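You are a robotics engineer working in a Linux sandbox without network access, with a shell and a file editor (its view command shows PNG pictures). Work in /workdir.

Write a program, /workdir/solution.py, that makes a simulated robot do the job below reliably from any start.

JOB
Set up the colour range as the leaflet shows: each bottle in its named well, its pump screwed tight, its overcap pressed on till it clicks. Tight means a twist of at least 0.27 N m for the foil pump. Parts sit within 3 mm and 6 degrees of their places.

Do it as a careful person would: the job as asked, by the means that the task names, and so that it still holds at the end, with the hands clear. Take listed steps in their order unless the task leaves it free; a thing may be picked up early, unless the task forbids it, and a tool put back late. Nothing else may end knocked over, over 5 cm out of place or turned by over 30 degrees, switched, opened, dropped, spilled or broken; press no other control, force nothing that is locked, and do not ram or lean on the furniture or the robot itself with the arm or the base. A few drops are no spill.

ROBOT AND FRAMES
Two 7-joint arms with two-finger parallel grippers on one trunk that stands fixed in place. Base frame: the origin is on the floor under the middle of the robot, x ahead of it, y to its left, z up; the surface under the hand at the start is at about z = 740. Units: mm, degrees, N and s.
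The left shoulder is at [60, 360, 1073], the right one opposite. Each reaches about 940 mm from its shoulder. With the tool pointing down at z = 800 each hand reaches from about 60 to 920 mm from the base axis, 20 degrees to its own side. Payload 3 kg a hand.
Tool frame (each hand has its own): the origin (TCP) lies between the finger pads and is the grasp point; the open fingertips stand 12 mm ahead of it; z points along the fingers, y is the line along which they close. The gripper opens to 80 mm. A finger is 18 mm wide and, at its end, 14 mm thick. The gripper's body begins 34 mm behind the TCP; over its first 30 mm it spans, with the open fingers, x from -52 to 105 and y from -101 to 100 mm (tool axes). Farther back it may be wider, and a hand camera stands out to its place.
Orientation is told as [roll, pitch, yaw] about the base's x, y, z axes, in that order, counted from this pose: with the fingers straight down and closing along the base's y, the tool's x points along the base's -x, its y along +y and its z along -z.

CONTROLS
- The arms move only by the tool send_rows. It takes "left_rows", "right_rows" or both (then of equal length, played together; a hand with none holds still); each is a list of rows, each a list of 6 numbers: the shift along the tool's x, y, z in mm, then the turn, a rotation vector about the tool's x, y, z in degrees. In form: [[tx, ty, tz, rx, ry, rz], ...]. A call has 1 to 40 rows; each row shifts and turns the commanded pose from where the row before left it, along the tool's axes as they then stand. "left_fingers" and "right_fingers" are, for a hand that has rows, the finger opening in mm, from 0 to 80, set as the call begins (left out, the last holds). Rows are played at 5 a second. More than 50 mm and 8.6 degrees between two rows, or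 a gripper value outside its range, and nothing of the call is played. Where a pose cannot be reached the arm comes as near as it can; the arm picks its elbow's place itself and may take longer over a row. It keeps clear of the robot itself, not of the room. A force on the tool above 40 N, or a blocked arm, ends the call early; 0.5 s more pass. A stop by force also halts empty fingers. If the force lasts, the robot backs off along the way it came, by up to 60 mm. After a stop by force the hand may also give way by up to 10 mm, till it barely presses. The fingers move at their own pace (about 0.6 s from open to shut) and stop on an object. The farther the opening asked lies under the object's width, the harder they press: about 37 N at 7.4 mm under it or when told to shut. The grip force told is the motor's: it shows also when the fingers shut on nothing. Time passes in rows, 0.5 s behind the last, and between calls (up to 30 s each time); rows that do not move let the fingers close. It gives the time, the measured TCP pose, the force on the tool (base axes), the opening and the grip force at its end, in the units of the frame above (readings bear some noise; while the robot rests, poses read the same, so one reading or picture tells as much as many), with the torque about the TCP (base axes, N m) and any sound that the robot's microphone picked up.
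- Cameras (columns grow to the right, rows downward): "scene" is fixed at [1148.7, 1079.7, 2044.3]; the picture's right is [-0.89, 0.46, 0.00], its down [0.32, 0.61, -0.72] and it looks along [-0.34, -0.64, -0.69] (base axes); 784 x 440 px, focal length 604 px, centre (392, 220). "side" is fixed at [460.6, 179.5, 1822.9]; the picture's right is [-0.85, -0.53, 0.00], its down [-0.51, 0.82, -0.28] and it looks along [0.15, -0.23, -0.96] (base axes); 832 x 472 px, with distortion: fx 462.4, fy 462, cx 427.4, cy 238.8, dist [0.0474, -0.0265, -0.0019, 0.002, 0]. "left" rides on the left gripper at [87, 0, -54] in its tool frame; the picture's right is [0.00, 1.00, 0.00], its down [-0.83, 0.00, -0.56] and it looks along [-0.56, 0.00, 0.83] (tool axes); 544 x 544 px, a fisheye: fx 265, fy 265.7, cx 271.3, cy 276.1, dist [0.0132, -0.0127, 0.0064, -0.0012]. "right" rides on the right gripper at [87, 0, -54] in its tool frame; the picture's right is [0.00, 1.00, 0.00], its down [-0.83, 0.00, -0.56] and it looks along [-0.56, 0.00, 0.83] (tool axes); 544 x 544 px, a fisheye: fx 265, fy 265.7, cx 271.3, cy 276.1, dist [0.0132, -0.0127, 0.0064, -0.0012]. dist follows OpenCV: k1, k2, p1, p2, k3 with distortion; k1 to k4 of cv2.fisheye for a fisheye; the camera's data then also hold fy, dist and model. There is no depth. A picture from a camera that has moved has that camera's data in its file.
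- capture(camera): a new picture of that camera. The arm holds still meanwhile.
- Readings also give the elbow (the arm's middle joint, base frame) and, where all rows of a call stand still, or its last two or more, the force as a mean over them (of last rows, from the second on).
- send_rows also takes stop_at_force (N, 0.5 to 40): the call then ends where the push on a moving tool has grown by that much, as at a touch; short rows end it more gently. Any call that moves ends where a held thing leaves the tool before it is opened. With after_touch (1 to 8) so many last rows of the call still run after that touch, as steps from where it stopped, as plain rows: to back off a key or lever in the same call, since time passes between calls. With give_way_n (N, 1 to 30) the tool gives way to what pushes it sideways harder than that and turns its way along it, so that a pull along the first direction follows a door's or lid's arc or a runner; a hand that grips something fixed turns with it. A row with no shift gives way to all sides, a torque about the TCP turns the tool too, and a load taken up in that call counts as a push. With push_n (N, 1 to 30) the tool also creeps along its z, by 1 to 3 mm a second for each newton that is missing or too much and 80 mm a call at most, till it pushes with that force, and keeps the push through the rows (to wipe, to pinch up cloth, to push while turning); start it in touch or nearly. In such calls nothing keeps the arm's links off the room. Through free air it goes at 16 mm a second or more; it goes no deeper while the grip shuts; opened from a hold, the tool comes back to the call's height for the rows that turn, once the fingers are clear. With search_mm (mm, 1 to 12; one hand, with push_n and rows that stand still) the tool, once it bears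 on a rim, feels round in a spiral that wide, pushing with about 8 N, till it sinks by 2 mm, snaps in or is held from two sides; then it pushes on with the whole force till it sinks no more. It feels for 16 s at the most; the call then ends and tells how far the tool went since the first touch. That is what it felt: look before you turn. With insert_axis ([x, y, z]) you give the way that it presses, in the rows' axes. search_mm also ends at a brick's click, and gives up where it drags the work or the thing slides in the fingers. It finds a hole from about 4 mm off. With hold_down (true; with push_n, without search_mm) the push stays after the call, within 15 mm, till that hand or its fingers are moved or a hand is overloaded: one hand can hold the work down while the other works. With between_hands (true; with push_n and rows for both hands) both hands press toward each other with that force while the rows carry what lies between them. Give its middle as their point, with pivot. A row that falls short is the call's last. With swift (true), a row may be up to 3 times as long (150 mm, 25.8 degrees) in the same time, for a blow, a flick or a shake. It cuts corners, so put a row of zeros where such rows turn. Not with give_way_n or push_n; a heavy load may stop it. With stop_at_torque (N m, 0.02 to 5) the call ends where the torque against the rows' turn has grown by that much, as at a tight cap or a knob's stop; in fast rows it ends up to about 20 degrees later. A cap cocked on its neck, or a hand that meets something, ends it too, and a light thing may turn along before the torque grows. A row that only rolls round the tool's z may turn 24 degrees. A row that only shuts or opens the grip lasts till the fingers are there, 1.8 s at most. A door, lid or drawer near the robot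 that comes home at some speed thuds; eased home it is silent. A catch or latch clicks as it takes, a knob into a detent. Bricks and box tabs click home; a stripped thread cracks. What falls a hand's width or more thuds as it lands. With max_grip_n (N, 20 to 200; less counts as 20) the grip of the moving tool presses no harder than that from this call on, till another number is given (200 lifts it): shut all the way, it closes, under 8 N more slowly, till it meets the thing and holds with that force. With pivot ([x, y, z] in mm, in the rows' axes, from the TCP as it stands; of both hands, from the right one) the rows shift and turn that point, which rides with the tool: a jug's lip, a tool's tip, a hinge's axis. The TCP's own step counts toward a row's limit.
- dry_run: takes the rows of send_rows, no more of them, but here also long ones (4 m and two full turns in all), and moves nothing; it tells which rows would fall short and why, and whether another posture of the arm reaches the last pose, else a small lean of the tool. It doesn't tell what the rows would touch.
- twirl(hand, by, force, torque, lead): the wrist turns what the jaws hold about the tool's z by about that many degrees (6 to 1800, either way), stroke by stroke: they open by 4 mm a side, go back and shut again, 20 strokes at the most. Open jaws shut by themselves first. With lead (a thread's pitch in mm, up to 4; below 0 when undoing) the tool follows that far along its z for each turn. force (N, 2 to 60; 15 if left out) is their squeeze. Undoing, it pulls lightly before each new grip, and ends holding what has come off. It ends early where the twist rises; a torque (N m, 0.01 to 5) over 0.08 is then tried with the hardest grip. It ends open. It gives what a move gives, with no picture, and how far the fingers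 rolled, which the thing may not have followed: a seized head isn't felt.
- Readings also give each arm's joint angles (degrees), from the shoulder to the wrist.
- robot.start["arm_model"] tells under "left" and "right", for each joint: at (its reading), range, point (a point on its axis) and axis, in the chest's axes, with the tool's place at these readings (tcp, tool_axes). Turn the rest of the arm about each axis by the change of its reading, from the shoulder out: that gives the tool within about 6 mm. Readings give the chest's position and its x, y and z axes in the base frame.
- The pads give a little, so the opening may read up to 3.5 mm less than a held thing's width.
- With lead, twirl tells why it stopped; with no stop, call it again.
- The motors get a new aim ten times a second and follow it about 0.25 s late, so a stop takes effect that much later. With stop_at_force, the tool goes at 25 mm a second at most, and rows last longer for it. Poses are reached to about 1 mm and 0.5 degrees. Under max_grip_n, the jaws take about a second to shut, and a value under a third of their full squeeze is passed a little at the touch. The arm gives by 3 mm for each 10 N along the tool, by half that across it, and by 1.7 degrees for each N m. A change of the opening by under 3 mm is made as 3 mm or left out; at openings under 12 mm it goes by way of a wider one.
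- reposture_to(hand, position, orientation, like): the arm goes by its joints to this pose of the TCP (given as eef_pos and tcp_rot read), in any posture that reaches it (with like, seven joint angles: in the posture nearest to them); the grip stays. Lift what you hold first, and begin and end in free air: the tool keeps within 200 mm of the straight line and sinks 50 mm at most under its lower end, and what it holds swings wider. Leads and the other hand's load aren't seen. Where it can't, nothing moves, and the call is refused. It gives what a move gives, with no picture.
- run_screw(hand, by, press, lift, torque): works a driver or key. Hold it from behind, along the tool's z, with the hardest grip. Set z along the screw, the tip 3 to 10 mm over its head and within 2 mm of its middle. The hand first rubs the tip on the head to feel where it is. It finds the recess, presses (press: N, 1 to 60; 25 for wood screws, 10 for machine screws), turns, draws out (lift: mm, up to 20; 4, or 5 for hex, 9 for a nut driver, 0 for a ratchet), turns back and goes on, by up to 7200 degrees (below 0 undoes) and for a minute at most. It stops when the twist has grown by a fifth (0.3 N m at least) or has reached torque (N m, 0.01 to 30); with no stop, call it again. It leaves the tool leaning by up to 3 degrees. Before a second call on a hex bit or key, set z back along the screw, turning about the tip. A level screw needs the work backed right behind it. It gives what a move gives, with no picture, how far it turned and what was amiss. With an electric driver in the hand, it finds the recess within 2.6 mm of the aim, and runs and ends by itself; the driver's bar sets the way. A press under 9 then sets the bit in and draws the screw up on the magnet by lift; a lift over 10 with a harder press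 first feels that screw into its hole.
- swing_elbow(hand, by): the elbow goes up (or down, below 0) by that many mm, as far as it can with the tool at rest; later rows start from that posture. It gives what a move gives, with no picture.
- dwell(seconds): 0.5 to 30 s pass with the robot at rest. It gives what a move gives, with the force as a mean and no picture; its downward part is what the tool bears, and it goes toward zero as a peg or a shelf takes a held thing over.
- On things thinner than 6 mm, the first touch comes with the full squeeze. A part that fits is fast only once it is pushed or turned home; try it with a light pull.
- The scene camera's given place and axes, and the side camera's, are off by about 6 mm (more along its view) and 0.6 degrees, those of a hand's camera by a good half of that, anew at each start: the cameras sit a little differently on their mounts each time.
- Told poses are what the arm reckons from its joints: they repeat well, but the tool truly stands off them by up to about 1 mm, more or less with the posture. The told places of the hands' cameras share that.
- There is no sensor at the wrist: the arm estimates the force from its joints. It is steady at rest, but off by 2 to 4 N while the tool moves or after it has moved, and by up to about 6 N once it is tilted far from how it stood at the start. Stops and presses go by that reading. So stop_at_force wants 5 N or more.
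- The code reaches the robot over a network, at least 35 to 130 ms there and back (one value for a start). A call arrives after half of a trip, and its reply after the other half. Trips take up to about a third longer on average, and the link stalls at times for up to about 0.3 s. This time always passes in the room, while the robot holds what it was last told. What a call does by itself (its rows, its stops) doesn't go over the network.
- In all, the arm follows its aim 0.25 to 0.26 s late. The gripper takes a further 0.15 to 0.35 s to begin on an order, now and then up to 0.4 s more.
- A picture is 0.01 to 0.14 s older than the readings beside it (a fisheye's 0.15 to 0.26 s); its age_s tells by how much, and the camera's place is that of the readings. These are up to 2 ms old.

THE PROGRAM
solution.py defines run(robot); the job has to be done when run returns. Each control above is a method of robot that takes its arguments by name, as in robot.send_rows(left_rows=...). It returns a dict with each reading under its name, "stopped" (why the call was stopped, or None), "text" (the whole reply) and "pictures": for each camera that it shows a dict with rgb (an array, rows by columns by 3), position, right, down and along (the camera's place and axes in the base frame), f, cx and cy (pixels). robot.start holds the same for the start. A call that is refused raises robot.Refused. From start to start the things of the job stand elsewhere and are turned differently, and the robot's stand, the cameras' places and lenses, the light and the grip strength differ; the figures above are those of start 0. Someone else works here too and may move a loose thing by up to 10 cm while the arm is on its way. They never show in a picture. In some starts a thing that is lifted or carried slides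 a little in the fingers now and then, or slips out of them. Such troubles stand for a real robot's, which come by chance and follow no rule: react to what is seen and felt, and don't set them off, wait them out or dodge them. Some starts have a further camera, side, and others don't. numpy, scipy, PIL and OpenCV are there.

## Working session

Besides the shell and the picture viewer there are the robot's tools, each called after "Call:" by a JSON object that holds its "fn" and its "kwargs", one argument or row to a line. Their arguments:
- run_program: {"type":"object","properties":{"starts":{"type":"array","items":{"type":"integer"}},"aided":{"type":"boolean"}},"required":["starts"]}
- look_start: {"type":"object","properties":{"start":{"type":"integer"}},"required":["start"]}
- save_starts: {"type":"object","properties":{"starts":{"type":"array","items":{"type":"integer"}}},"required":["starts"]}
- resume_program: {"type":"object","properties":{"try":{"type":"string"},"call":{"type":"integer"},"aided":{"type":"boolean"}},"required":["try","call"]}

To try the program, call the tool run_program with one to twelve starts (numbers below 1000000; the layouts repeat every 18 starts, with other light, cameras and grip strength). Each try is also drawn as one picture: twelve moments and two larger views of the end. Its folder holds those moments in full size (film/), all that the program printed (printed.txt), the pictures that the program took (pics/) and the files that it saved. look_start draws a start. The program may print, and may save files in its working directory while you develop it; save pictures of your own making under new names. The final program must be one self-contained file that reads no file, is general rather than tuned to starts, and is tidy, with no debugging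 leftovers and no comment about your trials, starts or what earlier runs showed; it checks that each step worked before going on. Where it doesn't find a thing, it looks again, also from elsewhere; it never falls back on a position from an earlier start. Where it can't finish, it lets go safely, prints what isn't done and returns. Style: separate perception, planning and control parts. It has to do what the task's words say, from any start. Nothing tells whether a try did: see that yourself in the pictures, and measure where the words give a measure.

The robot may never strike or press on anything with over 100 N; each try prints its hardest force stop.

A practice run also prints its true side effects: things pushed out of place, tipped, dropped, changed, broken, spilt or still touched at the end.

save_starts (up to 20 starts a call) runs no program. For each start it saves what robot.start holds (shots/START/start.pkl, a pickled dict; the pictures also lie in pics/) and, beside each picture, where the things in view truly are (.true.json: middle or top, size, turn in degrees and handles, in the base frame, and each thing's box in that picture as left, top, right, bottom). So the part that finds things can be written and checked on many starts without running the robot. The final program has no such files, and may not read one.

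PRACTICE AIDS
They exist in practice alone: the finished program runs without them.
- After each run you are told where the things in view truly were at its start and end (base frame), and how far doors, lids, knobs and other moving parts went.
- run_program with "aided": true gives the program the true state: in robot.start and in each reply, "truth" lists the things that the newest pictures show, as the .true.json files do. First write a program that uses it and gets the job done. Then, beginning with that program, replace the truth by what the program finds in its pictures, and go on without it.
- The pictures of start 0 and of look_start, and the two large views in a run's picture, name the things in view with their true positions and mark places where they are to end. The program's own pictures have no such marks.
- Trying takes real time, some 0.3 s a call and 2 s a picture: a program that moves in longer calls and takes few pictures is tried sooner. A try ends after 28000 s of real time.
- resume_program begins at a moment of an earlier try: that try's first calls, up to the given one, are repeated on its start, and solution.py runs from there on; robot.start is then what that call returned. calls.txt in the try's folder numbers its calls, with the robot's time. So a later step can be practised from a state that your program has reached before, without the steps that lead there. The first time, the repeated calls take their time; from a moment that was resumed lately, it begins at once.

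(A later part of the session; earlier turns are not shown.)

Call:
{"fn": "run_program", "kwargs": {
  "starts": [156,158,165,115],
  "aided": true
}}

```text
start 156: the program ran to its end; ended at 1426 s after 997 calls; force stops 0; side effects: none; picture: runs/044_start156/film.png
truly, at the start (base frame, mm): display bottle middle [484.0, 229.0, 812.0], turned 62.0 degrees; display bottle middle [748.0, 363.0, 812.0], turned -67.0 degrees; display bottle middle [512.0, 78.0, 812.0], turned 73.0 degrees; display bottle middle [475.0, 395.0, 812.0], turned 149.0 degrees; display bottle middle [551.0, 409.0, 812.0], turned -137.0 degrees; foil pump middle [537.0, -226.0, 829.0], turned -90.0 degrees; pump overcap middle [451.0, 132.0, 761.0], turned -123.0 degrees; foil pump middle [537.0, -276.0, 829.0], turned -90.0 degrees; pump overcap middle [681.0, 313.0, 761.0], turned -109.0 degrees; foil pump middle [537.0, -326.0, 829.0], turned -90.0 degrees; pump overcap middle [686.0, 356.0, 761.0], turned 74.0 degrees; foil pump middle [537.0, -376.0, 829.0], turned -90.0 degrees; pump overcap middle [502.0, -81.0, 761.0], turned 65.0 degrees; foil pump middle [537.0, -426.0, 829.0], turned -90.0 degrees; pump overcap middle [526.0, 155.0, 761.0], turned -56.0 degrees; first foil pump head middle [537.0, -226.0, 901.0], slid to -0.0 (shut 0.0, open 5.0)
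truly, at the end (base frame, mm): display bottle middle [656.0, 99.0, 820.0], turned 31.0 degrees; display bottle middle [657.0, 36.0, 820.0], turned 166.0 degrees; display bottle middle [657.0, -29.0, 820.0], turned 43.0 degrees; display bottle middle [657.0, -93.0, 820.0], turned -74.0 degrees; display bottle middle [656.0, -158.0, 820.0], turned 102.0 degrees; foil pump middle [656.0, 99.0, 831.0], turned 90.0 degrees; pump overcap middle [656.0, 99.0, 901.0], turned -49.0 degrees; foil pump middle [657.0, 36.0, 831.0], turned 91.0 degrees; pump overcap middle [657.0, -29.0, 901.0], turned -165.0 degrees; foil pump middle [657.0, -29.0, 831.0], turned -2.0 degrees; pump overcap middle [657.0, -93.0, 901.0], turned 180.0 degrees; foil pump middle [656.0, -158.0, 831.0], turned 21.0 degrees; pump overcap middle [656.0, -158.0, 901.0], turned -60.0 degrees; foil pump middle [657.0, -93.0, 831.0], turned 18.0 degrees; pump overcap middle [657.0, 36.0, 901.0], turned -60.0 degrees
truly, parts that move: first foil pump head slides from 0 (shut) to 5 (open) mm: -0 at the start, -0 to -0 on the way, -0 at the end; third foil pump head slides from 0 (shut) to 5 (open) mm: -0 at the start, -0 to -0 on the way, -0 at the end; fifth foil pump head slides from 0 (shut) to 5 (open) mm: -0 at the start, -0 to -0 on the way, -0 at the end; second foil pump head slides from 0 (shut) to 5 (open) mm: -0 at the start, -0 to -0 on the way, -0 at the end; fourth foil pump head slides from 0 (shut) to 5 (open) mm: -0 at the start, -0 to -0 on the way, -0 at the end
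The colour range is set up.

start 158: the program ran to its end; ended at 1526 s after 1038 calls; force stops 1, the hardest at 40 N; side effects: none; picture: runs/044_start158/film.png
truly, at the start (base frame, mm): display bottle middle [516.0, 98.0, 812.0], turned 141.0 degrees; display bottle middle [475.0, 393.0, 812.0], turned 168.0 degrees; display bottle middle [430.0, -9.0, 812.0], turned 15.0 degrees; display bottle middle [572.0, 216.0, 812.0], turned 14.0 degrees; display bottle middle [776.0, 260.0, 759.0], turned 98.0 degrees; foil pump middle [487.0, -226.0, 829.0], turned -90.0 degrees; pump overcap middle [425.0, 406.0, 761.0], turned 139.0 degrees; foil pump middle [487.0, -276.0, 829.0], turned -90.0 degrees; pump overcap middle [412.0, 309.0, 761.0], turned 177.0 degrees; foil pump middle [487.0, -326.0, 829.0], turned -90.0 degrees; pump overcap middle [434.0, 86.0, 761.0], turned 1.0 degrees; foil pump middle [487.0, -376.0, 829.0], turned -90.0 degrees; pump overcap middle [684.0, 319.0, 761.0], turned 81.0 degrees; foil pump middle [487.0, -426.0, 829.0], turned -90.0 degrees; pump overcap middle [671.0, 32.0, 761.0], turned -57.0 degrees; first foil pump head middle [487.0, -226.0, 901.0], slid to -0.0 (shut 0.0, open 5.0)
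truly, at the end (base frame, mm): display bottle middle [606.0, 99.0, 820.0], turned 43.0 degrees; display bottle middle [606.0, 35.0, 820.0], turned -31.0 degrees; display bottle middle [606.0, -29.0, 820.0], turned -79.0 degrees; display bottle middle [606.0, -93.0, 820.0], turned -77.0 degrees; display bottle middle [606.0, -158.0, 820.0], turned -91.0 degrees; foil pump middle [606.0, 99.0, 831.0], turned 13.0 degrees; pump overcap middle [606.0, -158.0, 901.0], turned -179.0 degrees; foil pump middle [606.0, 35.0, 831.0], turned 11.0 degrees; pump overcap middle [606.0, -93.0, 901.0], turned -165.0 degrees; foil pump middle [606.0, -29.0, 831.0], turned 60.0 degrees; pump overcap middle [606.0, 35.0, 901.0], turned -61.0 degrees; foil pump middle [606.0, -158.0, 831.0], turned 25.0 degrees; pump overcap middle [606.0, 99.0, 901.0], turned 65.0 degrees; foil pump middle [606.0, -93.0, 831.0], turned 29.0 degrees; pump overcap middle [606.0, -29.0, 901.0], turned -35.0 degrees; pump hanger middle [487.0, -326.0, 808.0], turned -90.0 degrees
truly, parts that move: first foil pump head slides from 0 (shut) to 5 (open) mm: -0 at the start, -0 to -0 on the way, -0 at the end; third foil pump head slides from 0 (shut) to 5 (open) mm: -0 at the start, -0 to -0 on the way, -0 at the end; fifth foil pump head slides from 0 (shut) to 5 (open) mm: -0 at the start, -0 to -0 on the way, -0 at the end; second foil pump head slides from 0 (shut) to 5 (open) mm: -0 at the start, -0 to -0 on the way, -0 at the end; fourth foil pump head slides from 0 (shut) to 5 (open) mm: -0 at the start, -0 to -0 on the way, -0 at the end
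The colour range is set up.

start 165: the program ran to its end; ended at 2033 s after 1486 calls; force stops 1, the hardest at 42 N; side effects: none; picture: runs/044_start165/film.png
truly, at the start (base frame, mm): display bottle middle [515.0, -237.0, 812.0], turned -166.0 degrees; display bottle middle [403.0, 243.0, 812.0], turned -48.0 degrees; display bottle middle [399.0, 117.0, 812.0], turned -131.0 degrees; display bottle middle [448.0, 41.0, 812.0], turned 9.0 degrees; display bottle middle [644.0, 299.0, 812.0], turned -171.0 degrees; foil pump middle [487.0, -326.0, 829.0], turned -90.0 degrees; pump overcap middle [599.0, 67.0, 761.0], turned -171.0 degrees; foil pump middle [487.0, -376.0, 829.0], turned -90.0 degrees; pump overcap middle [471.0, -81.0, 761.0], turned -130.0 degrees; foil pump middle [487.0, -426.0, 829.0], turned -90.0 degrees; pump overcap middle [518.0, -133.0, 761.0], turned 33.0 degrees; foil pump middle [487.0, -476.0, 829.0], turned -90.0 degrees; pump overcap middle [500.0, 111.0, 761.0], turned 137.0 degrees; foil pump middle [487.0, -526.0, 829.0], turned -90.0 degrees; pump overcap middle [425.0, -83.0, 761.0], turned -109.0 degrees; first foil pump head middle [487.0, -326.0, 901.0], slid to -0.0 (shut 0.0, open 5.0)
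truly, at the end (base frame, mm): display bottle middle [606.0, -1.0, 820.0], turned 93.0 degrees; display bottle middle [548.0, 224.0, 33.0], turned 91.0 degrees; display bottle middle [606.0, -130.0, 820.0], turned 115.0 degrees; display bottle middle [606.0, -193.0, 820.0], turned -153.0 degrees; display bottle middle [638.0, 984.0, 19.0], turned 163.0 degrees; foil pump middle [606.0, -1.0, 831.0], turned 7.0 degrees; pump overcap middle [599.0, 67.0, 761.0], turned -171.0 degrees; foil pump middle [487.0, -376.0, 829.0], turned -90.0 degrees; pump overcap middle [471.0, -81.0, 761.0], turned -130.0 degrees; foil pump middle [606.0, -130.0, 831.0], turned 81.0 degrees; pump overcap middle [606.0, -130.0, 901.0], turned 65.0 degrees; foil pump middle [606.0, -193.0, 831.0], turned -62.0 degrees; pump overcap middle [606.0, -193.0, 901.0], turned -75.0 degrees; foil pump middle [487.0, -526.0, 829.0], turned -90.0 degrees; pump overcap middle [606.0, -1.0, 901.0], turned -77.0 degrees; second foil pump head middle [487.0, -376.0, 901.0], slid to -0.0 (shut 0.0, open 5.0)
truly, parts that move: first foil pump head slides from 0 (shut) to 5 (open) mm: -0 at the start, -0 to -0 on the way, -0 at the end; third foil pump head slides from 0 (shut) to 5 (open) mm: -0 at the start, -0 to -0 on the way, -0 at the end; fifth foil pump head slides from 0 (shut) to 5 (open) mm: -0 at the start, -0 to -0 on the way, -0 at the end; fourth foil pump head slides from 0 (shut) to 5 (open) mm: -0 at the start, -0 to -0 on the way, -0 at the end; second foil pump head slides from 0 (shut) to 5 (open) mm: -0 at the start, -0 to -0 on the way, -0 at the end
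the white bottle slipped out of the right hand; trying anew
no bottle could be brought straight to the white well; trying anew
the clear bottle slipped out of the left hand; trying anew
no bottle is found for the clear well; trying anew
no bottle could be brought straight to the white well; trying anew
no bottle could be brought straight to the white well; trying anew
no bottle is found for the clear well; trying anew
no bottle is found for the clear well; trying anew
no bottle could be brought straight to the white well; trying anew
no bottle could be brought straight to the white well; trying anew
no bottle is found for the clear well; trying anew
no bottle is found for the clear well; trying anew
no bottle could be brought straight to the white well; trying anew
no bottle could be brought straight to the white well; trying anew
no bottle is found for the clear well; trying anew
no bottle is found for the clear well; trying anew
the overcap is not where it was; trying anew
Not done: the white well has no bottle; the clear well has no bottle.

start 115: the program ran to its end; ended at 2448 s after 1727 calls; force stops 1, the hardest at 40 N; side effects: none; picture: runs/044_start115/film.png
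truly, at the start (base frame, mm): display bottle middle [478.0, 131.0, 812.0], turned -11.0 degrees; display bottle middle [699.0, 346.0, 812.0], turned -84.0 degrees; display bottle middle [504.0, 276.0, 812.0], turned 12.0 degrees; display bottle middle [481.0, 68.0, 812.0], turned -154.0 degrees; display bottle middle [547.0, 397.0, 812.0], turned 66.0 degrees; foil pump middle [487.0, -226.0, 829.0], turned -90.0 degrees; pump overcap middle [425.0, 87.0, 761.0], turned 25.0 degrees; foil pump middle [487.0, -276.0, 829.0], turned -90.0 degrees; pump overcap middle [691.0, 135.0, 761.0], turned -172.0 degrees; foil pump middle [487.0, -326.0, 829.0], turned -90.0 degrees; pump overcap middle [645.0, 197.0, 761.0], turned -85.0 degrees; foil pump middle [487.0, -376.0, 829.0], turned -90.0 degrees; pump overcap middle [447.0, 9.0, 761.0], turned -64.0 degrees; foil pump middle [487.0, -426.0, 829.0], turned -90.0 degrees; pump overcap middle [474.0, -117.0, 761.0], turned 27.0 degrees; second foil pump head middle [487.0, -276.0, 901.0], slid to -0.0 (shut 0.0, open 5.0)
truly, at the end (base frame, mm): display bottle middle [606.0, 99.0, 820.0], turned -137.0 degrees; display bottle middle [606.0, 35.0, 820.0], turned 145.0 degrees; display bottle middle [507.0, -22.0, 782.0], turned -68.0 degrees; display bottle middle [605.0, -94.0, 820.0], turned 85.0 degrees; foil pump middle [606.0, 99.0, 831.0], turned 15.0 degrees; pump overcap middle [425.0, 87.0, 761.0], turned 25.0 degrees; foil pump middle [606.0, 35.0, 831.0], turned -85.0 degrees; pump overcap middle [691.0, 135.0, 761.0], turned -172.0 degrees; foil pump middle [497.0, -22.0, 779.0], turned -103.0 degrees; pump overcap middle [645.0, 197.0, 761.0], turned -85.0 degrees; foil pump middle [564.0, 2.0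, 782.0], turned -84.0 degrees; pump overcap middle [447.0, 9.0, 761.0], turned -64.0 degrees; foil pump middle [605.0, -94.0, 831.0], turned -17.0 degrees; pump overcap middle [474.0, -117.0, 761.0], turned 27.0 degrees; pump hanger middle [487.0, -326.0, 808.0], turned -90.0 degrees
truly, parts that move: second foil pump head slides from 0 (shut) to 5 (open) mm: -0 at the start, -0 to -0 on the way, -0 at the end; first foil pump head slides from 0 (shut) to 5 (open) mm: -0 at the start, -0 to -0 on the way, -0 at the end; third foil pump head slides from 0 (shut) to 5 (open) mm: -0 at the start, -0 to -0 on the way, -0 at the end; fifth foil pump head slides from 0 (shut) to 5 (open) mm: -0 at the start, -0 to -0 on the way, -0 at the end; fourth foil pump head slides from 0 (shut) to 5 (open) mm: -0 at the start, -0 to -0 on the way, -0 at the end
the clear bottle slipped out of the left hand; trying anew
no bottle is found for the clear well; trying anew
no bottle is found for the clear well; trying anew
no bottle is found for the clear well; trying anew
no bottle is found for the clear well; trying anew
no bottle is found for the clear well; trying anew
no bottle is found for the clear well; trying anew
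no bottle is found for the clear well; trying anew
the right hand finds nothing firm to press on; trying anew
the pump is not where it was; trying anew
the pump is not where it was; trying anew
Cannot go on: 'picture budget spent'
Not done: the black well has no clicked overcap; the white well has no clicked overcap; the blue well has no tight pump; the amber well has no clicked overcap; the clear well has no bottle.
```

```bash
cd /workdir && grep -nE "^>|!!" runs/044_start165/log.txt | cut -c1-170 | head -50; echo; grep -nE "^>|!!" runs/044_start115/log.txt | cut -c1-170 | grep -v inspect | head -90
```

```text
1:> survey
72:> stand_bottle black
73:>> put_back black
74:>>> pick T(black bottle@[515.8, -236.4, 812.5]ax[0.0, 0.0, 1.0] -> [604.6, -0.9, 820.5] left phi 0 cost 0.3)
87:>>> insert black
97:>>>> let_stand black
102:> stand_bottle white
103:>> put_back white
104:>>> pick T(white bottle@[403.0, 243.0, 812.5]ax[0.0, 0.0, 1.0] -> [604.9, -64.9, 820.5] right phi 0 cost 0.2)
119:!! the white bottle slipped out of the right hand; trying anew
121:> search_near white bottle@[401.8, 242.7, 830.5]ax[0.0, -0.0, 1.0]
139:!! UNFOUND display bottle [548.0, 224.0, 33.0] local [-55.7, 353.1, -742.0] tilt 75 yaw 91.0 [-5.0, 71.0]
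140:> stand_bottle white
302:>> lay_aside overcap@[518.5, -132.2, 761.5]ax[-0.84, -0.54, 0.0] overcap@[605.1, -128.9, 901.0]ax[0.0, 0.0, 1.0]
303:>> lay_aside amber bottle@[447.8, 41.1, 812.5]ax[0.0, 0.0, 1.0] bottle@[605.4, -192.9, 820.5]ax[0.0, 0.0, 1.0]
304:>> lay_aside overcap@[518.5, -132.2, 761.5]ax[-0.84, -0.54, 0.0] overcap@[605.1, -128.9, 901.0]ax[0.0, 0.0, 1.0]
305:>> lay_aside overcap@[470.5, -80.5, 761.5]ax[0.64, 0.77, 0.0] overcap@[605.1, -128.9, 901.0]ax[0.0, 0.0, 1.0]
306:>> lay_aside amber bottle@[447.8, 41.1, 812.5]ax[0.0, 0.0, 1.0] bottle@[605.4, -192.9, 820.5]ax[0.0, 0.0, 1.0]
307:>> lay_aside overcap@[470.5, -80.5, 761.5]ax[0.64, 0.77, 0.0] overcap@[605.1, -128.9, 901.0]ax[0.0, 0.0, 1.0]
308:>> lay_aside overcap@[598.1, 68.5, 761.5]ax[0.99, 0.15, 0.0] overcap@[605.1, -128.9, 901.0]ax[0.0, 0.0, 1.0]
309:>> lay_aside amber bottle@[447.8, 41.1, 812.5]ax[0.0, 0.0, 1.0] bottle@[605.4, -192.9, 820.5]ax[0.0, 0.0, 1.0]
310:>> lay_aside overcap@[598.1, 68.5, 761.5]ax[0.99, 0.15, 0.0] overcap@[605.1, -128.9, 901.0]ax[0.0, 0.0, 1.0]
311:>> lay_aside overcap@[499.1, 112.1, 761.5]ax[0.73, -0.68, 0.0] overcap@[605.1, -128.9, 901.0]ax[0.0, 0.0, 1.0]
312:>> lay_aside amber bottle@[447.8, 41.1, 812.5]ax[0.0, 0.0, 1.0] bottle@[605.4, -192.9, 820.5]ax[0.0, 0.0, 1.0]
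313:>> lay_aside overcap@[499.1, 112.1, 761.5]ax[0.73, -0.68, 0.0] overcap@[605.1, -128.9, 901.0]ax[0.0, 0.0, 1.0]
314:>> lay_aside blue bottle@[398.4, 117.7, 812.5]ax[0.0, 0.0, 1.0] bottle@[605.1, -128.9, 820.5]ax[0.0, 0.0, 1.0]
315:>> lay_aside overcap@[499.1, 112.1, 761.5]ax[0.73, -0.68, 0.0] overcap@[605.1, -128.9, 901.0]ax[0.0, 0.0, 1.0]
316:>> lay_aside overcap@[424.3, -82.7, 761.5]ax[0.32, 0.95, 0.0] overcap@[605.1, -128.9, 901.0]ax[0.0, 0.0, 1.0]
317:>> lay_aside amber bottle@[447.8, 41.1, 812.5]ax[0.0, 0.0, 1.0] bottle@[605.4, -192.9, 820.5]ax[0.0, 0.0, 1.0]
318:>> lay_aside overcap@[424.3, -82.7, 761.5]ax[0.32, 0.95, 0.0] overcap@[605.1, -128.9, 901.0]ax[0.0, 0.0, 1.0]
319:>> put_back white
398:>>>> inspect bottle@[548.4, -496.8, 768.7]ax[0.0, -1.0, 0.0]
438:!! found bottle@[542.6, -497.9, 768.7]ax[0.0, -1.0, 0.0] local [-64.0, -368.8, -6.3] true-err [-62.4, -495.9, -51.3] tilt 0 yaw -165.0
439:>>> lay_aside white bottle@[542.6, -497.9, 768.7]ax[0.0, -1.0, 0.0] bottle@[604.9, -64.9, 820.5]ax[0.0, 0.0, 1.0]
440:>>> free_up white bottle@[542.6, -497.9, 768.7]ax[0.0, -1.0, 0.0] bottle@[604.9, -64.9, 820.5]ax[0.0, 0.0, 1.0]
441:!! no bottle could be brought straight to the white well; trying anew
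442:> stand_bottle blue
443:>> put_back blue
444:>>> pick T(blue bottle@[398.4, 117.7, 812.5]ax[0.0, 0.0, 1.0] -> [605.1, -128.9, 820.5] right phi 0 cost 0.2)
458:>>> insert blue
472:>>>> let_stand blue
477:> stand_bottle amber
478:>> put_back amber
479:>>> pick T(amber bottle@[447.8, 41.1, 812.5]ax[0.0, 0.0, 1.0] -> [605.4, -192.9, 820.5] right phi 0 cost 0.2)
493:>>> insert amber
502:>>>> let_stand amber
507:> stand_bottle clear
508:>> put_back clear
509:>>> pick T(clear bottle@[643.7, 300.1, 812.5]ax[0.0, 0.0, 1.0] -> [605.7, -256.9, 820.5] left phi 15 cost 1.1)
524:>>> insert clear

1:> survey
72:> stand_bottle black
73:>> put_back black
74:>>> pick T(black bottle@[477.7, 130.8, 812.5]ax[0.0, 0.0, 1.0] -> [604.1, 98.3, 820.5] right phi 0 cost 0.2)
88:>>> insert black
98:>>>> let_stand black
103:> stand_bottle white
104:>> put_back white
105:>>> pick T(white bottle@[698.0, 345.6, 812.5]ax[0.0, 0.0, 1.0] -> [604.2, 34.3, 820.5] left phi 0 cost 0.2)
120:>>> insert white
130:>>>> let_stand white
135:> stand_bottle blue
136:>> put_back blue
137:>>> pick T(blue bottle@[503.4, 275.2, 812.5]ax[0.0, 0.0, 1.0] -> [604.3, -29.7, 820.5] right phi -15 cost 0.5)
152:>>> insert blue
161:>>>> let_stand blue
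166:> stand_bottle amber
167:>> put_back amber
168:>>> pick T(amber bottle@[480.7, 68.4, 812.5]ax[0.0, 0.0, 1.0] -> [604.4, -93.7, 820.5] right phi 0 cost 0.1)
182:>>> insert amber
191:>>>> let_stand amber
196:> stand_bottle clear
197:>> put_back clear
198:>>> pick T(clear bottle@[545.9, 396.3, 812.5]ax[0.0, 0.0, 1.0] -> [604.5, -157.7, 820.5] left phi 0 cost 0.6)
213:>>> insert clear
218:!! the clear bottle slipped out of the left hand; trying anew
220:> search_near clear bottle@[547.0, 398.2, 1028.7]ax[-0.02, -0.01, 1.0]
253:!! UNFOUND display bottle [935.0, 1313.0, 19.0] local [332.7, 1342.2, -756.0] tilt 90 yaw -28.0 [-1.0, 39.0]
254:> stand_bottle clear
413:>> lay_aside overcap@[473.6, -116.8, 761.5]ax[0.89, 0.45, 0.0] overcap@[604.3, -29.7, 901.0]ax[0.0, 0.0, 1.0]
414:>> put_back clear
577:!! no bottle is found for the clear well; trying anew
578:> stand_bottle clear
579:>> put_back clear
580:!! no bottle is found for the clear well; trying anew
581:> stand_bottle clear
582:>> put_back clear
583:!! no bottle is found for the clear well; trying anew
584:> stand_bottle clear
585:>> put_back clear
586:!! no bottle is found for the clear well; trying anew
587:> stand_bottle clear
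588:>> put_back clear
589:!! no bottle is found for the clear well; trying anew
590:> stand_bottle clear
591:>> put_back clear
592:!! no bottle is found for the clear well; trying anew
593:> stand_bottle clear
594:>> put_back clear
595:!! no bottle is found for the clear well; trying anew
596:> fit_pump black
606:!! lean black 1 3 q 0.33 -> 0.33 tilt 0.0 true-err [0.5, 0.1, 0.5] tilt 0 yaw -25.0
607:>> pick T(pump@[487.0, -225.8, 887.0]ax[0.0, 0.0, 1.0] -> [605.0, 98.1, 893.5] left phi 0 cost 1.8)
621:>> insert black
632:>>> let_stand black
637:>> screw black
695:> fit_pump white
706:!! lean white 1 3 q 0.37 -> 0.36 tilt 1.0 true-err [-1.0, 0.2, 0.8] tilt 0 yaw -115.0
707:>> pick T(pump@[487.1, -275.7, 887.0]ax[0.0, 0.0, 1.0] -> [603.6, 33.8, 893.5] left phi 0 cost 2.1)
720:>> insert white
732:>>> work_in white
736:>>> let_stand white
741:>> screw white
792:> fit_pump blue
803:!! lean blue 1 3 q 0.19 -> 0.19 tilt 0.0 true-err [-0.9, 0.2, 0.5] tilt 0 yaw 7.0
804:>> pick T(pump@[487.2, -325.7, 887.0]ax[0.0, 0.0, 1.0] -> [604.5, -29.5, 893.5] right phi 0 cost 2.9)
818:>> insert blue
830:>>> let_stand blue
835:>> screw blue
877:!! the right hand finds nothing firm to press on; trying anew
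880:> fit_pump blue
894:!! lean blue 2 3 q -0.07 -> -0.02 tilt 16.1 true-err [-9.0, -80.8, 3.6] tilt 0 yaw -85.0
895:>> screw blue
903:!! the pump is not where it was; trying anew
904:> search_near pump@[605.2, -30.2, 889.9]ax[0.0, 0.0, 1.0]
946:!! found bottle@[522.9, -20.4, 783.4]ax[-0.95, -0.0, -0.31] local [-81.5, 9.4, 8.4] true-err [0.9, 1.6, -1.6] tilt 108 yaw -66.0
963:!! UNFOUND display bottle [935.0, 1313.0, 19.0] local [332.7, 1342.2, -756.0] tilt 90 yaw -28.0 [-1.0, 39.0]
964:!! UNFOUND foil pump [513.0, -22.0, 782.0] local [-91.3, 7.8, 7.0] tilt 108 yaw -106.0 [743.0, 820.0]
965:> fit_pump amber
1308:!! lean amber 1 3 q 0.20 -> 0.20 tilt 0.0 true-err [0.5, -0.2, 0.5] tilt 0 yaw -169.0
1495:>> pick T(pump@[486.6, -425.7, 887.0]ax[0.0, 0.0, 1.0] -> [605.5, -93.2, 893.5] right phi 0 cost 2.7)
1508:>> insert amber
1522:>>> let_stand amber
1527:>> screw amber
1579:> fit_pump blue
1590:!! lean blue 1 3 q -0.05 -> 0.02 tilt 16.4 true-err [-8.4, 54.4, 3.7] tilt 0 yaw 85.0
1591:>> pick T(pump@[487.1, -375.5, 887.0]ax[0.0, 0.0, 1.0] -> [605.2, -30.2, 893.5] right phi 0 cost 2.9)
1604:>> insert blue
1615:>>> let_stand blue
1631:!! the pump is not where it was; trying anew
```

View /workdir/runs/044_start165/film.png

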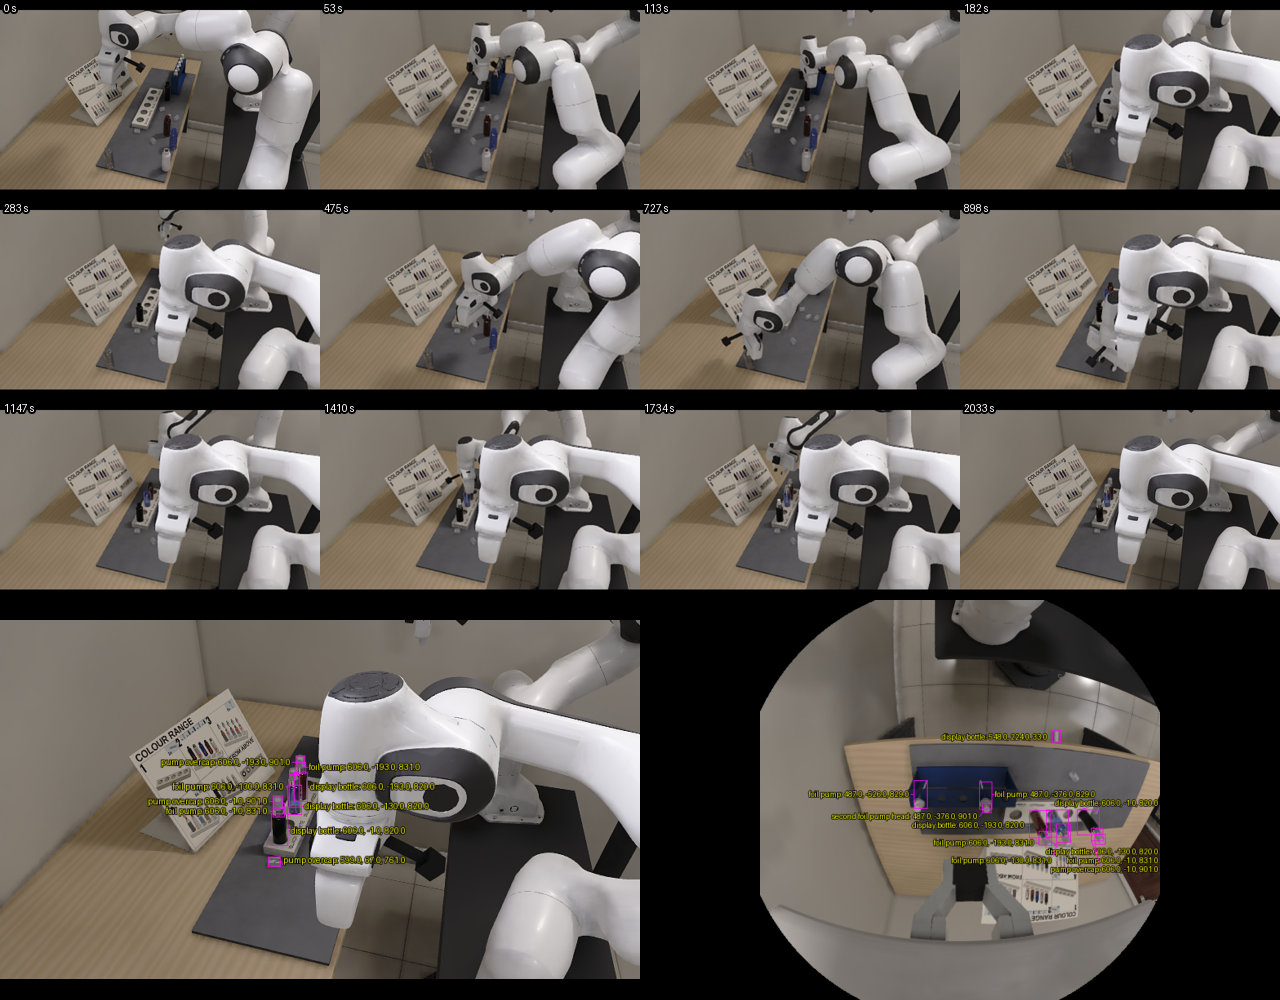

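```bash
cd /workdir && sed -n 104,122p runs/044_start165/log.txt | cut -c1-330; echo; sed -n 509,532p runs/044_start165/log.txt | cut -c1-330;
```

```text
>>> pick T(white bottle@[403.0, 243.0, 812.5]ax[0.0, 0.0, 1.0] -> [604.9, -64.9, 820.5] right phi 0 cost 0.2)
   112 l 1  t 132.1 p [605.7, -1.0, 926.3] r [-0.  0. 30.] q7 61 F [2.1, 1.1, -3.0] Tz 0.09 w 42.5 g 0.0  
   113 l 21  t 136.8 p [329.4, 469.3, 1189.8] r [ 0. -0. -0.] q7 0 F [2.9, 0.3, -1.3] Tz 0.13 w 42.5 g 0.1  
   115 r 27 {'fingers': 42.0} t 142.8 p [400.7, 242.8, 925.0] r [  0.   0. 120.] q7 -54 F [1.0, -1.0, 0.6] Tz 0.16 w 42.0 g 0.0  
   above right q [ 49.  35.  14.  92. -10.  55. -54.] elbow [207.0, -162.1, 1286.9] cost 0.0
   pic 26 right
   refit white bottle@[403.0, 244.1, 812.5]ax[0.0, 0.0, 1.0] moved [0.0, 1.0, 0.0] q 0.31 proof 0.30 true-err [-0.0, 1.1, 0.5] tilt 0 yaw -48.0
   118 r 3  t 145.3 p [401.8, 243.3, 897.1] r [  0.  -0. 120.] q7 -54 F [2.1, 1.4, 0.8] Tz 0.05 w 42.0 g 0.1  
   pic 27 right
   refit white bottle@[402.5, 243.9, 812.5]ax[0.0, 0.0, 1.0] moved [-0.6, 0.0, 0.0] q 0.36 proof 0.35 true-err [-0.5, 0.9, 0.5] tilt 0 yaw -48.0
   121 r 1  t 147.3 p [401.6, 243.3, 893.0] r [  0.  -0. 120.] q7 -53 F [1.9, 1.8, 0.8] Tz 0.09 w 42.0 g 0.2  
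   122 r 7 {'force': 7.0} t 149.4 p [401.7, 243.9, 867.5] r [  0.  -0. 120.] q7 -53 F [0.2, 1.4, -0.2] Tz 0.1 w 42.0 g 0.1  
   123 r 4 {'n': 20.0, 'fingers': 0.0} t 151.6 p [401.9, 244.6, 869.6] r [  0.  -0. 120.] q7 -53 F [-0.7, 1.2, 3.7] Tz 0.11 w 22.1 g 19.0  
   124 r 4 {'n': 200.0, 'fingers': 0.0} t 152.9 p [402.0, 244.8, 869.6] r [  0.  -0. 120.] q7 -53 F [-0.7, 1.2, 3.4] Tz 0.12 w 22.1 g 29.8  
   125 r 2  t 153.9 p [401.3, 243.6, 887.6] r [  0.  -0. 120.] q7 -53 F [0.9, 1.9, -2.1] Tz 0.03 w 22.0 g 0.0 true-err [-0.2, -0.3, 18.5] tilt 0 yaw -43.0 
!! the white bottle slipped out of the right hand; trying anew
   126 r 4 {'fingers': 42.0} t 155.6 p [401.6, 243.9, 888.2] r [  0.  -0. 120.] q7 -53 F [1.1, 2.0, 0.3] Tz -0.06 w 42.0 g 0.2  
> search_near white bottle@[401.8, 242.7, 830.5]ax[0.0, -0.0, 1.0]
   128 r 2  t 156.8 p [401.9, 244.1, 926.1] r [  0.  -0. 120.] q7 -54 F [2.2, 0.8, -2.2] Tz -0.02 w 42.0 g 0.1  ['heard: thud']

>>> pick T(clear bottle@[643.7, 300.1, 812.5]ax[0.0, 0.0, 1.0] -> [605.7, -256.9, 820.5] left phi 15 cost 1.1)
   528 r 1  t 708.5 p [606.1, -193.1, 926.4] r [ -0.   0. -60.] q7 73 F [2.5, -0.5, -0.4] Tz -0.03 w 42.5 g 0.1  
   529 r 15  t 712.1 p [330.1, -430.4, 1189.4] r [-0. -0. -0.] q7 6 F [2.4, 1.5, 0.0] Tz -0.02 w 42.5 g 0.0  
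   531 l 19 {'fingers': 42.0} t 716.7 p [644.5, 299.7, 929.5] r [   0.   15. -135.] q7 -125 F [0.1, 2.0, -1.6] Tz -0.15 w 42.5 g 0.0  
   above left q [  48.   19.  -41.  126.    0.   31. -125.] elbow [207.0, 275.8, 1351.9] cost 0.0
   pic 117 left
   refit clear bottle@[648.2, 303.4, 812.5]ax[0.0, 0.0, 1.0] moved [4.5, 3.2, 0.0] q 0.09 proof 0.10 true-err [4.2, 4.4, 0.5] tilt 0 yaw -171.0
   534 l 3  t 719.2 p [648.0, 302.6, 900.3] r [   0.   15. -135.] q7 -127 F [0.9, 1.8, -1.0] Tz 0.02 w 42.5 g 0.0  
   pic 118 left
   refit clear bottle@[643.0, 299.5, 812.5]ax[0.0, 0.0, 1.0] moved [-4.6, -3.4, 0.0] q 0.10 proof 0.11 true-err [-1.0, 0.5, 0.5] tilt 0 yaw -171.0
   537 l 1  t 721.3 p [644.2, 300.0, 896.5] r [   0.   15. -135.] q7 -126 F [2.4, 2.5, -1.3] Tz 0.08 w 42.5 g 0.1  
   538 l 7 {'force': 7.0} t 723.2 p [644.3, 300.6, 870.3] r [   0.   15. -135.] q7 -127 F [1.6, 1.4, -0.3] Tz 0.06 w 42.5 g 0.1  
   539 l 4 {'n': 20.0, 'fingers': 0.0} t 725.4 p [644.3, 300.6, 870.4] r [   0.   15. -135.] q7 -128 F [1.7, 1.3, -0.6] Tz 0.06 w 22.1 g 17.7  
   540 l 4 {'n': 200.0, 'fingers': 0.0} t 726.7 p [644.3, 300.6, 870.4] r [   0.   15. -135.] q7 -128 F [1.7, 1.3, -0.6] Tz 0.07 w 21.8 g 28.3  
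   541 l 2  t 727.7 p [644.1, 300.5, 890.7] r [   0.   15. -135.] q7 -127 F [1.5, 0.7, -1.9] Tz 0.09 w 21.8 g 27.9 true-err [-0.4, 0.9, -0.2] tilt 0 yaw -171.0 
>>> insert clear
   543 l 40  t 730.9 p [633.5, 120.6, 889.4] r [  -5.   16. -170.] q7 -139 F [0.8, 1.6, -0.7] Tz 0.02 w 0.0 g 22.2 true-err [27.4, 127.3, 11.7] tilt 0 yaw -165.0 ['stopped in row 13 (left hand): the held thing left the tool; the commanded pose is now the measured one']
!! the clear bottle slipped out of the left hand; trying anew
   544 l 4 {'fingers': 42.0} t 732.9 p [633.5, 120.5, 889.5] r [  -5.   16. -170.] q7 -139 F [1.1, 1.3, -0.9] Tz 0.0 w 41.7 g 0.1  
> search_near clear bottle@[632.4, 125.3, 831.7]ax[0.01, -0.08, 1.0]
   546 l 2  t 734.0 p [633.0, 120.2, 931.5] r [  -5.   16. -170.] q7 -138 F [2.1, -1.2, -2.0] Tz 0.22 w 41.7 g 0.1  ['heard: thud']
   547 l 11  t 737.0 p [632.5, 200.3, 968.5] r [ -0.   4. -90.] q7 -81 F [1.5, 0.1, -2.3] Tz 0.07 w 41.7 g 0.0  
   above left q [ 54.  19. -40. 114.  11.  53. -81.] elbow [199.0, 258.9, 1351.0] cost 7.6
   pic 119 left
```

```bash
cd /workdir && sed -n 207,220p runs/044_start115/log.txt | cut -c1-330; echo; sed -n 835,884p runs/044_start115/log.txt | cut -c1-270;
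```

```text
   refit clear bottle@[546.3, 396.8, 812.5]ax[0.0, 0.0, 1.0] moved [0.0, 0.3, 0.0] q 0.22 proof 0.22 true-err [-0.7, -0.2, 0.5] tilt 0 yaw 66.0
   206 l 1  t 268.3 p [546.3, 396.9, 893.8] r [  0.   0. -45.] q7 -59 F [1.9, 0.8, 2.3] Tz 0.11 w 42.2 g 0.2  
   207 l 7 {'force': 7.0} t 270.3 p [546.1, 397.2, 867.6] r [  0.   0. -45.] q7 -63 F [2.1, 2.3, 2.2] Tz 0.29 w 42.2 g 0.0  
   208 l 4 {'n': 20.0, 'fingers': 0.0} t 272.5 p [546.4, 397.2, 868.6] r [  0.   0. -45.] q7 -63 F [0.8, 2.6, 4.6] Tz 0.15 w 22.3 g 16.8  
   209 l 4 {'n': 200.0, 'fingers': 0.0} t 273.9 p [546.5, 397.2, 868.6] r [ -0.   0. -45.] q7 -63 F [0.7, 2.5, 4.7] Tz 0.14 w 22.3 g 27.1  
   210 l 2  t 274.9 p [546.1, 397.0, 887.7] r [ -0.   0. -45.] q7 -60 F [1.1, 1.0, -2.3] Tz 0.12 w 22.3 g 27.1 true-err [-0.8, -0.2, -0.4] tilt 0 yaw 66.0 
>>> insert clear
   elbow_up left [ 42.  11. -45. 140.  15.  34. -60.] -> [ -0.   8.  -4. 140.   1.  33. -50.]
   211 l 9  t 277.4 p [546.0, 397.0, 1073.6] r [ -0.   0. -45.] q7 -40 F [1.2, 1.9, -2.3] Tz 0.11 w 22.3 g 27.2 true-err [-1.0, -0.1, -0.5] tilt 0 yaw 66.0 
   elbow_up left [ 44. -15. -46. 130. -12.  62. -40.] -> [ -0. -10.  -4. 130.  -1.  61. -49.]
   212 l reposture_to  t 279.0 p [545.8, 397.8, 1084.8] r [  1.  -0. -45.] q7 -44 F [1.9, 0.0, 0.9] Tz 0.11 w 0.0 g 20.0 true-err [-99.0, -70.8, 255.7] tilt 108 yaw -110.0 ['heard: thud', 'stopped (left hand): the held thing left the tool; the commanded pose is now the measured one']
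!! the clear bottle slipped out of the left hand; trying anew
   213 l 4 {'fingers': 42.0} t 280.8 p [545.7, 398.3, 1085.2] r [  1.  -0. -45.] q7 -44 F [1.5, 0.7, 0.2] Tz 0.01 w 42.5 g 0.1  ['heard: thud']
> search_near clear bottle@[547.0, 398.2, 1028.7]ax[-0.02, -0.01, 1.0]

>> screw blue
   858 r 1  t 1224.4 p [605.5, -30.1, 952.3] r [  0.   0. 105.] q7 -78 F [1.8, 0.0, -0.4] Tz -0.09 w 40.8 g 0.1 pump [605.0, -30.0, 835.0] bottle [605.0, -30.0] yaw 7.0 tilt 0 rel 82.0 
   859 r 16 {'fingers': 41.0} t 1228.2 p [605.2, -29.4, 951.9] r [  -0.    0. -136.] q7 -192 F [1.1, 1.4, -1.1] Tz 0.05 w 40.8 g 0.1 pump [605.0, -30.0, 835.0] bottle [605.0, -30.0] yaw 7.0 tilt 0 rel 82.0 
   above right q [  28.   23.    4.  106.   -2.   52. -192.] elbow [232.1, -263.1, 1333.1] cost 1.7
   pic 164 right
   stack blue 2 moved [0.0, -0.4] q 0.24 true-err [0.3, -0.1, 0.5] tilt 0 yaw 7.0
   862 r 4  t 1231.1 p [605.1, -30.5, 915.0] r [  -0.    0. -136.] q7 -192 F [1.1, 0.6, 0.3] Tz 0.06 w 40.8 g 0.0 pump [605.0, -30.0, 835.0] bottle [605.0, -30.0] yaw 7.0 tilt 0 rel 82.0 
   863 r 6 {'force': 7.0} t 1232.9 p [605.2, -30.4, 894.9] r [  -0.    0. -136.] q7 -192 F [1.6, -0.1, 0.9] Tz 0.01 w 40.8 g 0.0 pump [605.0, -30.0, 835.0] bottle [605.0, -30.0] yaw 7.0 tilt 0 rel 82.0 
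   864 r 4 {'n': 20.0, 'fingers': 0.0} t 1234.9 p [605.1, -30.4, 894.8] r [  -0.    0. -136.] q7 -192 F [1.7, 0.0, 0.8] Tz 0.01 w 26.6 g 17.8 pump [605.0, -30.0, 835.0] bottle [605.0, -30.0] yaw 7.0 tilt 0 rel 82.0 
   865 r 4 {'n': 200.0, 'fingers': 0.0} t 1236.3 p [605.1, -30.4, 894.8] r [  -0.    0. -136.] q7 -192 F [1.5, 0.0, 0.7] Tz 0.02 w 26.4 g 26.6 pump [605.0, -30.0, 835.0] bottle [605.0, -30.0] yaw 7.0 tilt 0 rel 82.0 
   866 r 4  t 1237.7 p [606.3, -28.9, 894.5] r [   0.    0. -136.] q7 -192 F [0.1, 0.1, 15.3] Tz -0.09 w 26.4 g 26.2 pump [606.0, -29.0, 835.0] bottle [606.0, -29.0] yaw 7.0 tilt 1 rel 82.0 
   867 r 4  t 1239.1 p [606.7, -28.0, 894.2] r [   0.    1. -136.] q7 -192 F [0.8, -0.6, 28.9] Tz 0.09 w 26.4 g 26.5 pump [606.0, -29.0, 835.0] bottle [606.0, -29.0] yaw 7.0 tilt 1 rel 82.0 
   868 r 2  t 1240.1 p [605.7, -28.5, 894.0] r [   0.    1. -136.] q7 -192 F [1.7, -0.8, 33.2] Tz -0.01 w 26.4 g 26.2 pump [606.0, -29.0, 835.0] bottle [606.0, -29.0] yaw 7.0 tilt 1 rel 82.0 
   869 r 10  t 1242.7 p [605.0, -29.7, 892.6] r [-1. -1. 75.] q7 -54 F [0.9, 0.4, 33.8] Tz -0.11 w 26.4 g 26.8 pump [605.0, -29.0, 833.0] bottle [605.0, -29.0] yaw 5.0 tilt 0 rel 229.0 
   870 r 10  t 1245.3 p [604.9, -30.2, 891.4] r [  1.   0. -74.] q7 81 F [0.9, 0.2, 37.4] Tz 0.04 w 26.4 g 26.2 pump [605.0, -30.0, 832.0] bottle [605.0, -30.0] yaw 2.0 tilt 1 rel 15.0 
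   871 r 4  t 1246.7 p [605.0, -30.1, 891.9] r [  0.   0. -74.] q7 81 F [1.4, 1.5, 0.2] Tz 0.02 w 26.4 g 26.5 pump [605.0, -30.0, 833.0] bottle [605.0, -30.0] yaw 2.0 tilt 0 rel 15.0 
   872 r 1  t 1247.5 p [604.8, -29.4, 892.8] r [  0.  -0. -74.] q7 81 F [1.4, -0.3, -0.4] Tz -0.04 w 26.4 g 25.9 pump [605.0, -29.0, 834.0] bottle [605.0, -29.0] yaw 2.0 tilt 0 rel 15.0 
   873 r 4 {'fingers': 41.0} t 1249.4 p [604.8, -29.4, 892.8] r [  0.  -0. -74.] q7 82 F [0.8, -0.3, -0.5] Tz -0.12 w 41.3 g 0.1 pump [605.0, -29.0, 833.0] bottle [605.0, -29.0] yaw 2.0 tilt 0 rel 15.0 
   874 r 14  t 1252.8 p [604.9, -29.6, 893.1] r [   0.    0. -162.] q7 -170 F [1.0, -0.6, -0.1] Tz -0.1 w 41.3 g 0.0 pump [605.0, -29.0, 833.0] bottle [605.0, -29.0] yaw 2.0 tilt 0 rel 15.0 
   875 r 1  t 1253.6 p [604.1, -29.2, 894.4] r [  -0.    0. -162.] q7 -169 F [0.8, -0.1, -0.4] Tz -0.06 w 41.3 g 0.0 pump [605.0, -29.0, 833.0] bottle [605.0, -29.0] yaw 2.0 tilt 0 rel 15.0 
   876 r 2 {'force': 7.0} t 1254.6 p [603.9, -29.4, 892.1] r [  -0.    0. -162.] q7 -169 F [0.9, 0.8, -0.2] Tz 0.1 w 41.3 g 0.0 pump [605.0, -29.0, 833.0] bottle [605.0, -29.0] yaw 2.0 tilt 0 rel 15.0 
   877 r 4 {'n': 20.0, 'fingers': 0.0} t 1257.2 p [603.7, -29.5, 892.2] r [   0.   -0. -162.] q7 -169 F [0.8, 1.2, -0.1] Tz -0.07 w 26.6 g 15.9 pump [605.0, -29.0, 833.0] bottle [605.0, -30.0] yaw 2.0 tilt 0 rel 16.0 
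   878 r 4 {'n': 200.0, 'fingers': 0.0} t 1258.6 p [603.7, -29.5, 892.2] r [   0.   -0. -162.] q7 -169 F [0.7, 1.2, -0.1] Tz -0.08 w 26.4 g 26.3 pump [605.0, -30.0, 833.0] bottle [605.0, -30.0] yaw 2.0 tilt 0 rel 16.0 
   879 r 4  t 1260.0 p [606.0, -29.0, 892.0] r [  -0.    0. -162.] q7 -169 F [0.4, 0.4, 15.6] Tz 0.0 w 26.4 g 26.4 pump [606.0, -29.0, 832.0] bottle [606.0, -29.0] yaw 2.0 tilt 1 rel 16.0 
   880 r 4  t 1261.4 p [606.4, -28.6, 891.8] r [  -0.    1. -162.] q7 -169 F [0.9, 0.0, 28.9] Tz 0.06 w 26.4 g 26.7 pump [607.0, -29.0, 832.0] bottle [607.0, -29.0] yaw 2.0 tilt 1 rel 16.0 
   881 r 2  t 1262.5 p [606.1, -28.9, 891.7] r [  -0.    1. -162.] q7 -169 F [1.1, 0.2, 31.2] Tz -0.02 w 26.4 g 26.7 pump [607.0, -29.0, 832.0] bottle [606.0, -29.0] yaw 2.0 tilt 1 rel 16.0 
   882 r 2  t 1263.5 p [605.0, -29.3, 891.5] r [  -0.    1. -162.] q7 -169 F [3.1, 0.1, 32.6] Tz -0.07 w 26.4 g 26.7 pump [606.0, -29.0, 832.0] bottle [606.0, -29.0] yaw 2.0 tilt 0 rel 16.0 
   883 r 10  t 1266.1 p [605.0, -29.0, 890.3] r [-0. -1. 61.] q7 -43 F [2.3, 1.8, 35.6] Tz -0.03 w 26.4 g 26.6 pump [605.0, -30.0, 831.0] bottle [605.0, -30.0] yaw -1.0 tilt 1 rel 150.0 
   884 r 10  t 1268.8 p [605.8, -30.9, 889.7] r [  0.   0. -62.] q7 69 F [0.9, -1.0, 5.2] Tz -0.04 w 26.4 g 26.3 pump [606.0, -30.0, 830.0] bottle [606.0, -30.0] yaw -12.0 tilt 0 rel 262.0 ['stopped in row 10 (right hand): the force on the tool passed its limit at 40 N 
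   885 r 1  t 1269.5 p [605.0, -30.2, 889.8] r [  0.  -0. -62.] q7 69 F [3.0, 0.2, 3.0] Tz 0.03 w 26.4 g 26.1 pump [605.0, -30.0, 831.0] bottle [605.0, -30.0] yaw -12.0 tilt 1 rel 262.0 
   886 r 4 {'fingers': 41.0} t 1272.2 p [604.9, -30.2, 889.9] r [  0.  -0. -62.] q7 69 F [1.2, 0.3, -1.2] Tz -0.01 w 41.3 g 0.1 pump [606.0, -30.0, 831.0] bottle [606.0, -30.0] yaw -12.0 tilt 0 rel 262.0 
   887 r 14  t 1275.6 p [603.9, -29.5, 889.1] r [   0.    0. -162.] q7 -170 F [1.5, 0.6, -0.6] Tz -0.07 w 41.3 g 0.1 pump [606.0, -30.0, 831.0] bottle [606.0, -30.0] yaw -12.0 tilt 0 rel 262.0 
   888 r 1  t 1276.4 p [603.8, -29.4, 893.0] r [   0.    0. -162.] q7 -169 F [0.9, 0.5, -0.8] Tz -0.12 w 41.3 g 0.0 pump [606.0, -30.0, 831.0] bottle [606.0, -30.0] yaw -12.0 tilt 0 rel 262.0 
   889 r 2 {'force': 7.0} t 1277.4 p [603.7, -29.6, 890.3] r [   0.    0. -162.] q7 -169 F [0.6, 0.3, -0.7] Tz -0.09 w 41.3 g 0.0 pump [606.0, -30.0, 831.0] bottle [606.0, -30.0] yaw -12.0 tilt 0 rel 262.0 
   890 r 4 {'n': 20.0, 'fingers': 0.0} t 1279.6 p [603.7, -29.6, 890.3] r [   0.    0. -162.] q7 -169 F [0.5, 0.4, -0.6] Tz -0.1 w 26.4 g 16.4 pump [606.0, -30.0, 831.0] bottle [606.0, -30.0] yaw -12.0 tilt 1 rel 262.0 
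   891 r 4 {'n': 200.0, 'fingers': 0.0} t 1281.0 p [603.7, -29.6, 890.3] r [   0.    0. -162.] q7 -169 F [0.4, 0.5, -0.7] Tz -0.09 w 26.2 g 26.0 pump [606.0, -30.0, 831.0] bottle [606.0, -30.0] yaw -12.0 tilt 1 rel 262.0 
   892 r 4  t 1282.4 p [606.2, -28.7, 890.1] r [   0.    0. -162.] q7 -169 F [-0.4, -1.2, 15.6] Tz -0.08 w 26.2 g 25.6 pump [607.0, -29.0, 830.0] bottle [607.0, -29.0] yaw -12.0 tilt 1 rel 262.0 
   893 r 4  t 1283.8 p [606.2, -28.9, 889.9] r [  -0.    1. -162.] q7 -169 F [-0.7, -1.4, 28.2] Tz -0.12 w 25.9 g 26.4 pump [607.0, -29.0, 830.0] bottle [607.0, -29.0] yaw -12.0 tilt 1 rel 261.0 
   894 r 2  t 1284.8 p [606.0, -29.1, 889.8] r [  -0.    1. -162.] q7 -169 F [0.4, -0.9, 30.9] Tz -0.08 w 25.9 g 26.3 pump [607.0, -29.0, 830.0] bottle [607.0, -29.0] yaw -12.0 tilt 1 rel 261.0 
   895 r 10  t 1288.0 p [606.4, -28.8, 890.0] r [-1. -1. 60.] q7 -42 F [0.7, 0.6, 5.4] Tz -0.03 w 25.9 g 26.9 pump [606.0, -30.0, 831.0] bottle [606.0, -30.0] yaw -149.0 tilt 1 rel 262.0 
   896 r 4  t 1289.4 p [606.4, -28.6, 889.7] r [-1. -1. 60.] q7 -42 F [1.0, 0.1, 19.4] Tz -0.09 w 25.9 g 25.9 pump [606.0, -30.0, 830.0] bottle [606.0, -30.0] yaw -149.0 tilt 1 rel 262.0 
   897 r 3  t 1290.6 p [606.0, -28.6, 889.4] r [-1. -2. 60.] q7 -42 F [0.9, -0.1, 31.7] Tz -0.17 w 25.9 g 26.5 pump [606.0, -30.0, 830.0] bottle [606.0, -30.0] yaw -149.0 tilt 1 rel 262.0 
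!! the right hand finds nothing firm to press on; trying anew
   898 r 7  t 1292.6 p [610.7, -26.6, 908.2] r [-1. -1. 60.] q7 -42 F [0.6, -0.5, -0.6] Tz -0.07 w 25.9 g 26.2  
   899 r 4 {'fingers': 37.9} t 1294.2 p [610.7, -26.6, 908.3] r [-1. -1. 60.] q7 -42 F [0.8, -0.2, -0.5] Tz -0.08 w 37.9 g 0.0  
> fit_pump blue
   901 r 2  t 1295.5 p [610.6, -26.5, 949.6] r [-1. -1. 60.] q7 -40 F [2.0, 0.5, -0.8] Tz -0.04 w 37.9 g 0.1  
   902 r 15  t 1299.1 p [576.8, -2.6, 1005.2] r [  0. -12. -45.] q7 72 F [1.5, -0.2, -0.6] Tz -0.1 w 37.9 g 0.1  
   above right q [ 90.  29. -59. 107.  15.  56.  72.] elbow [131.9, -169.9, 1329.1] cost 8.5
   pic 165 right
```

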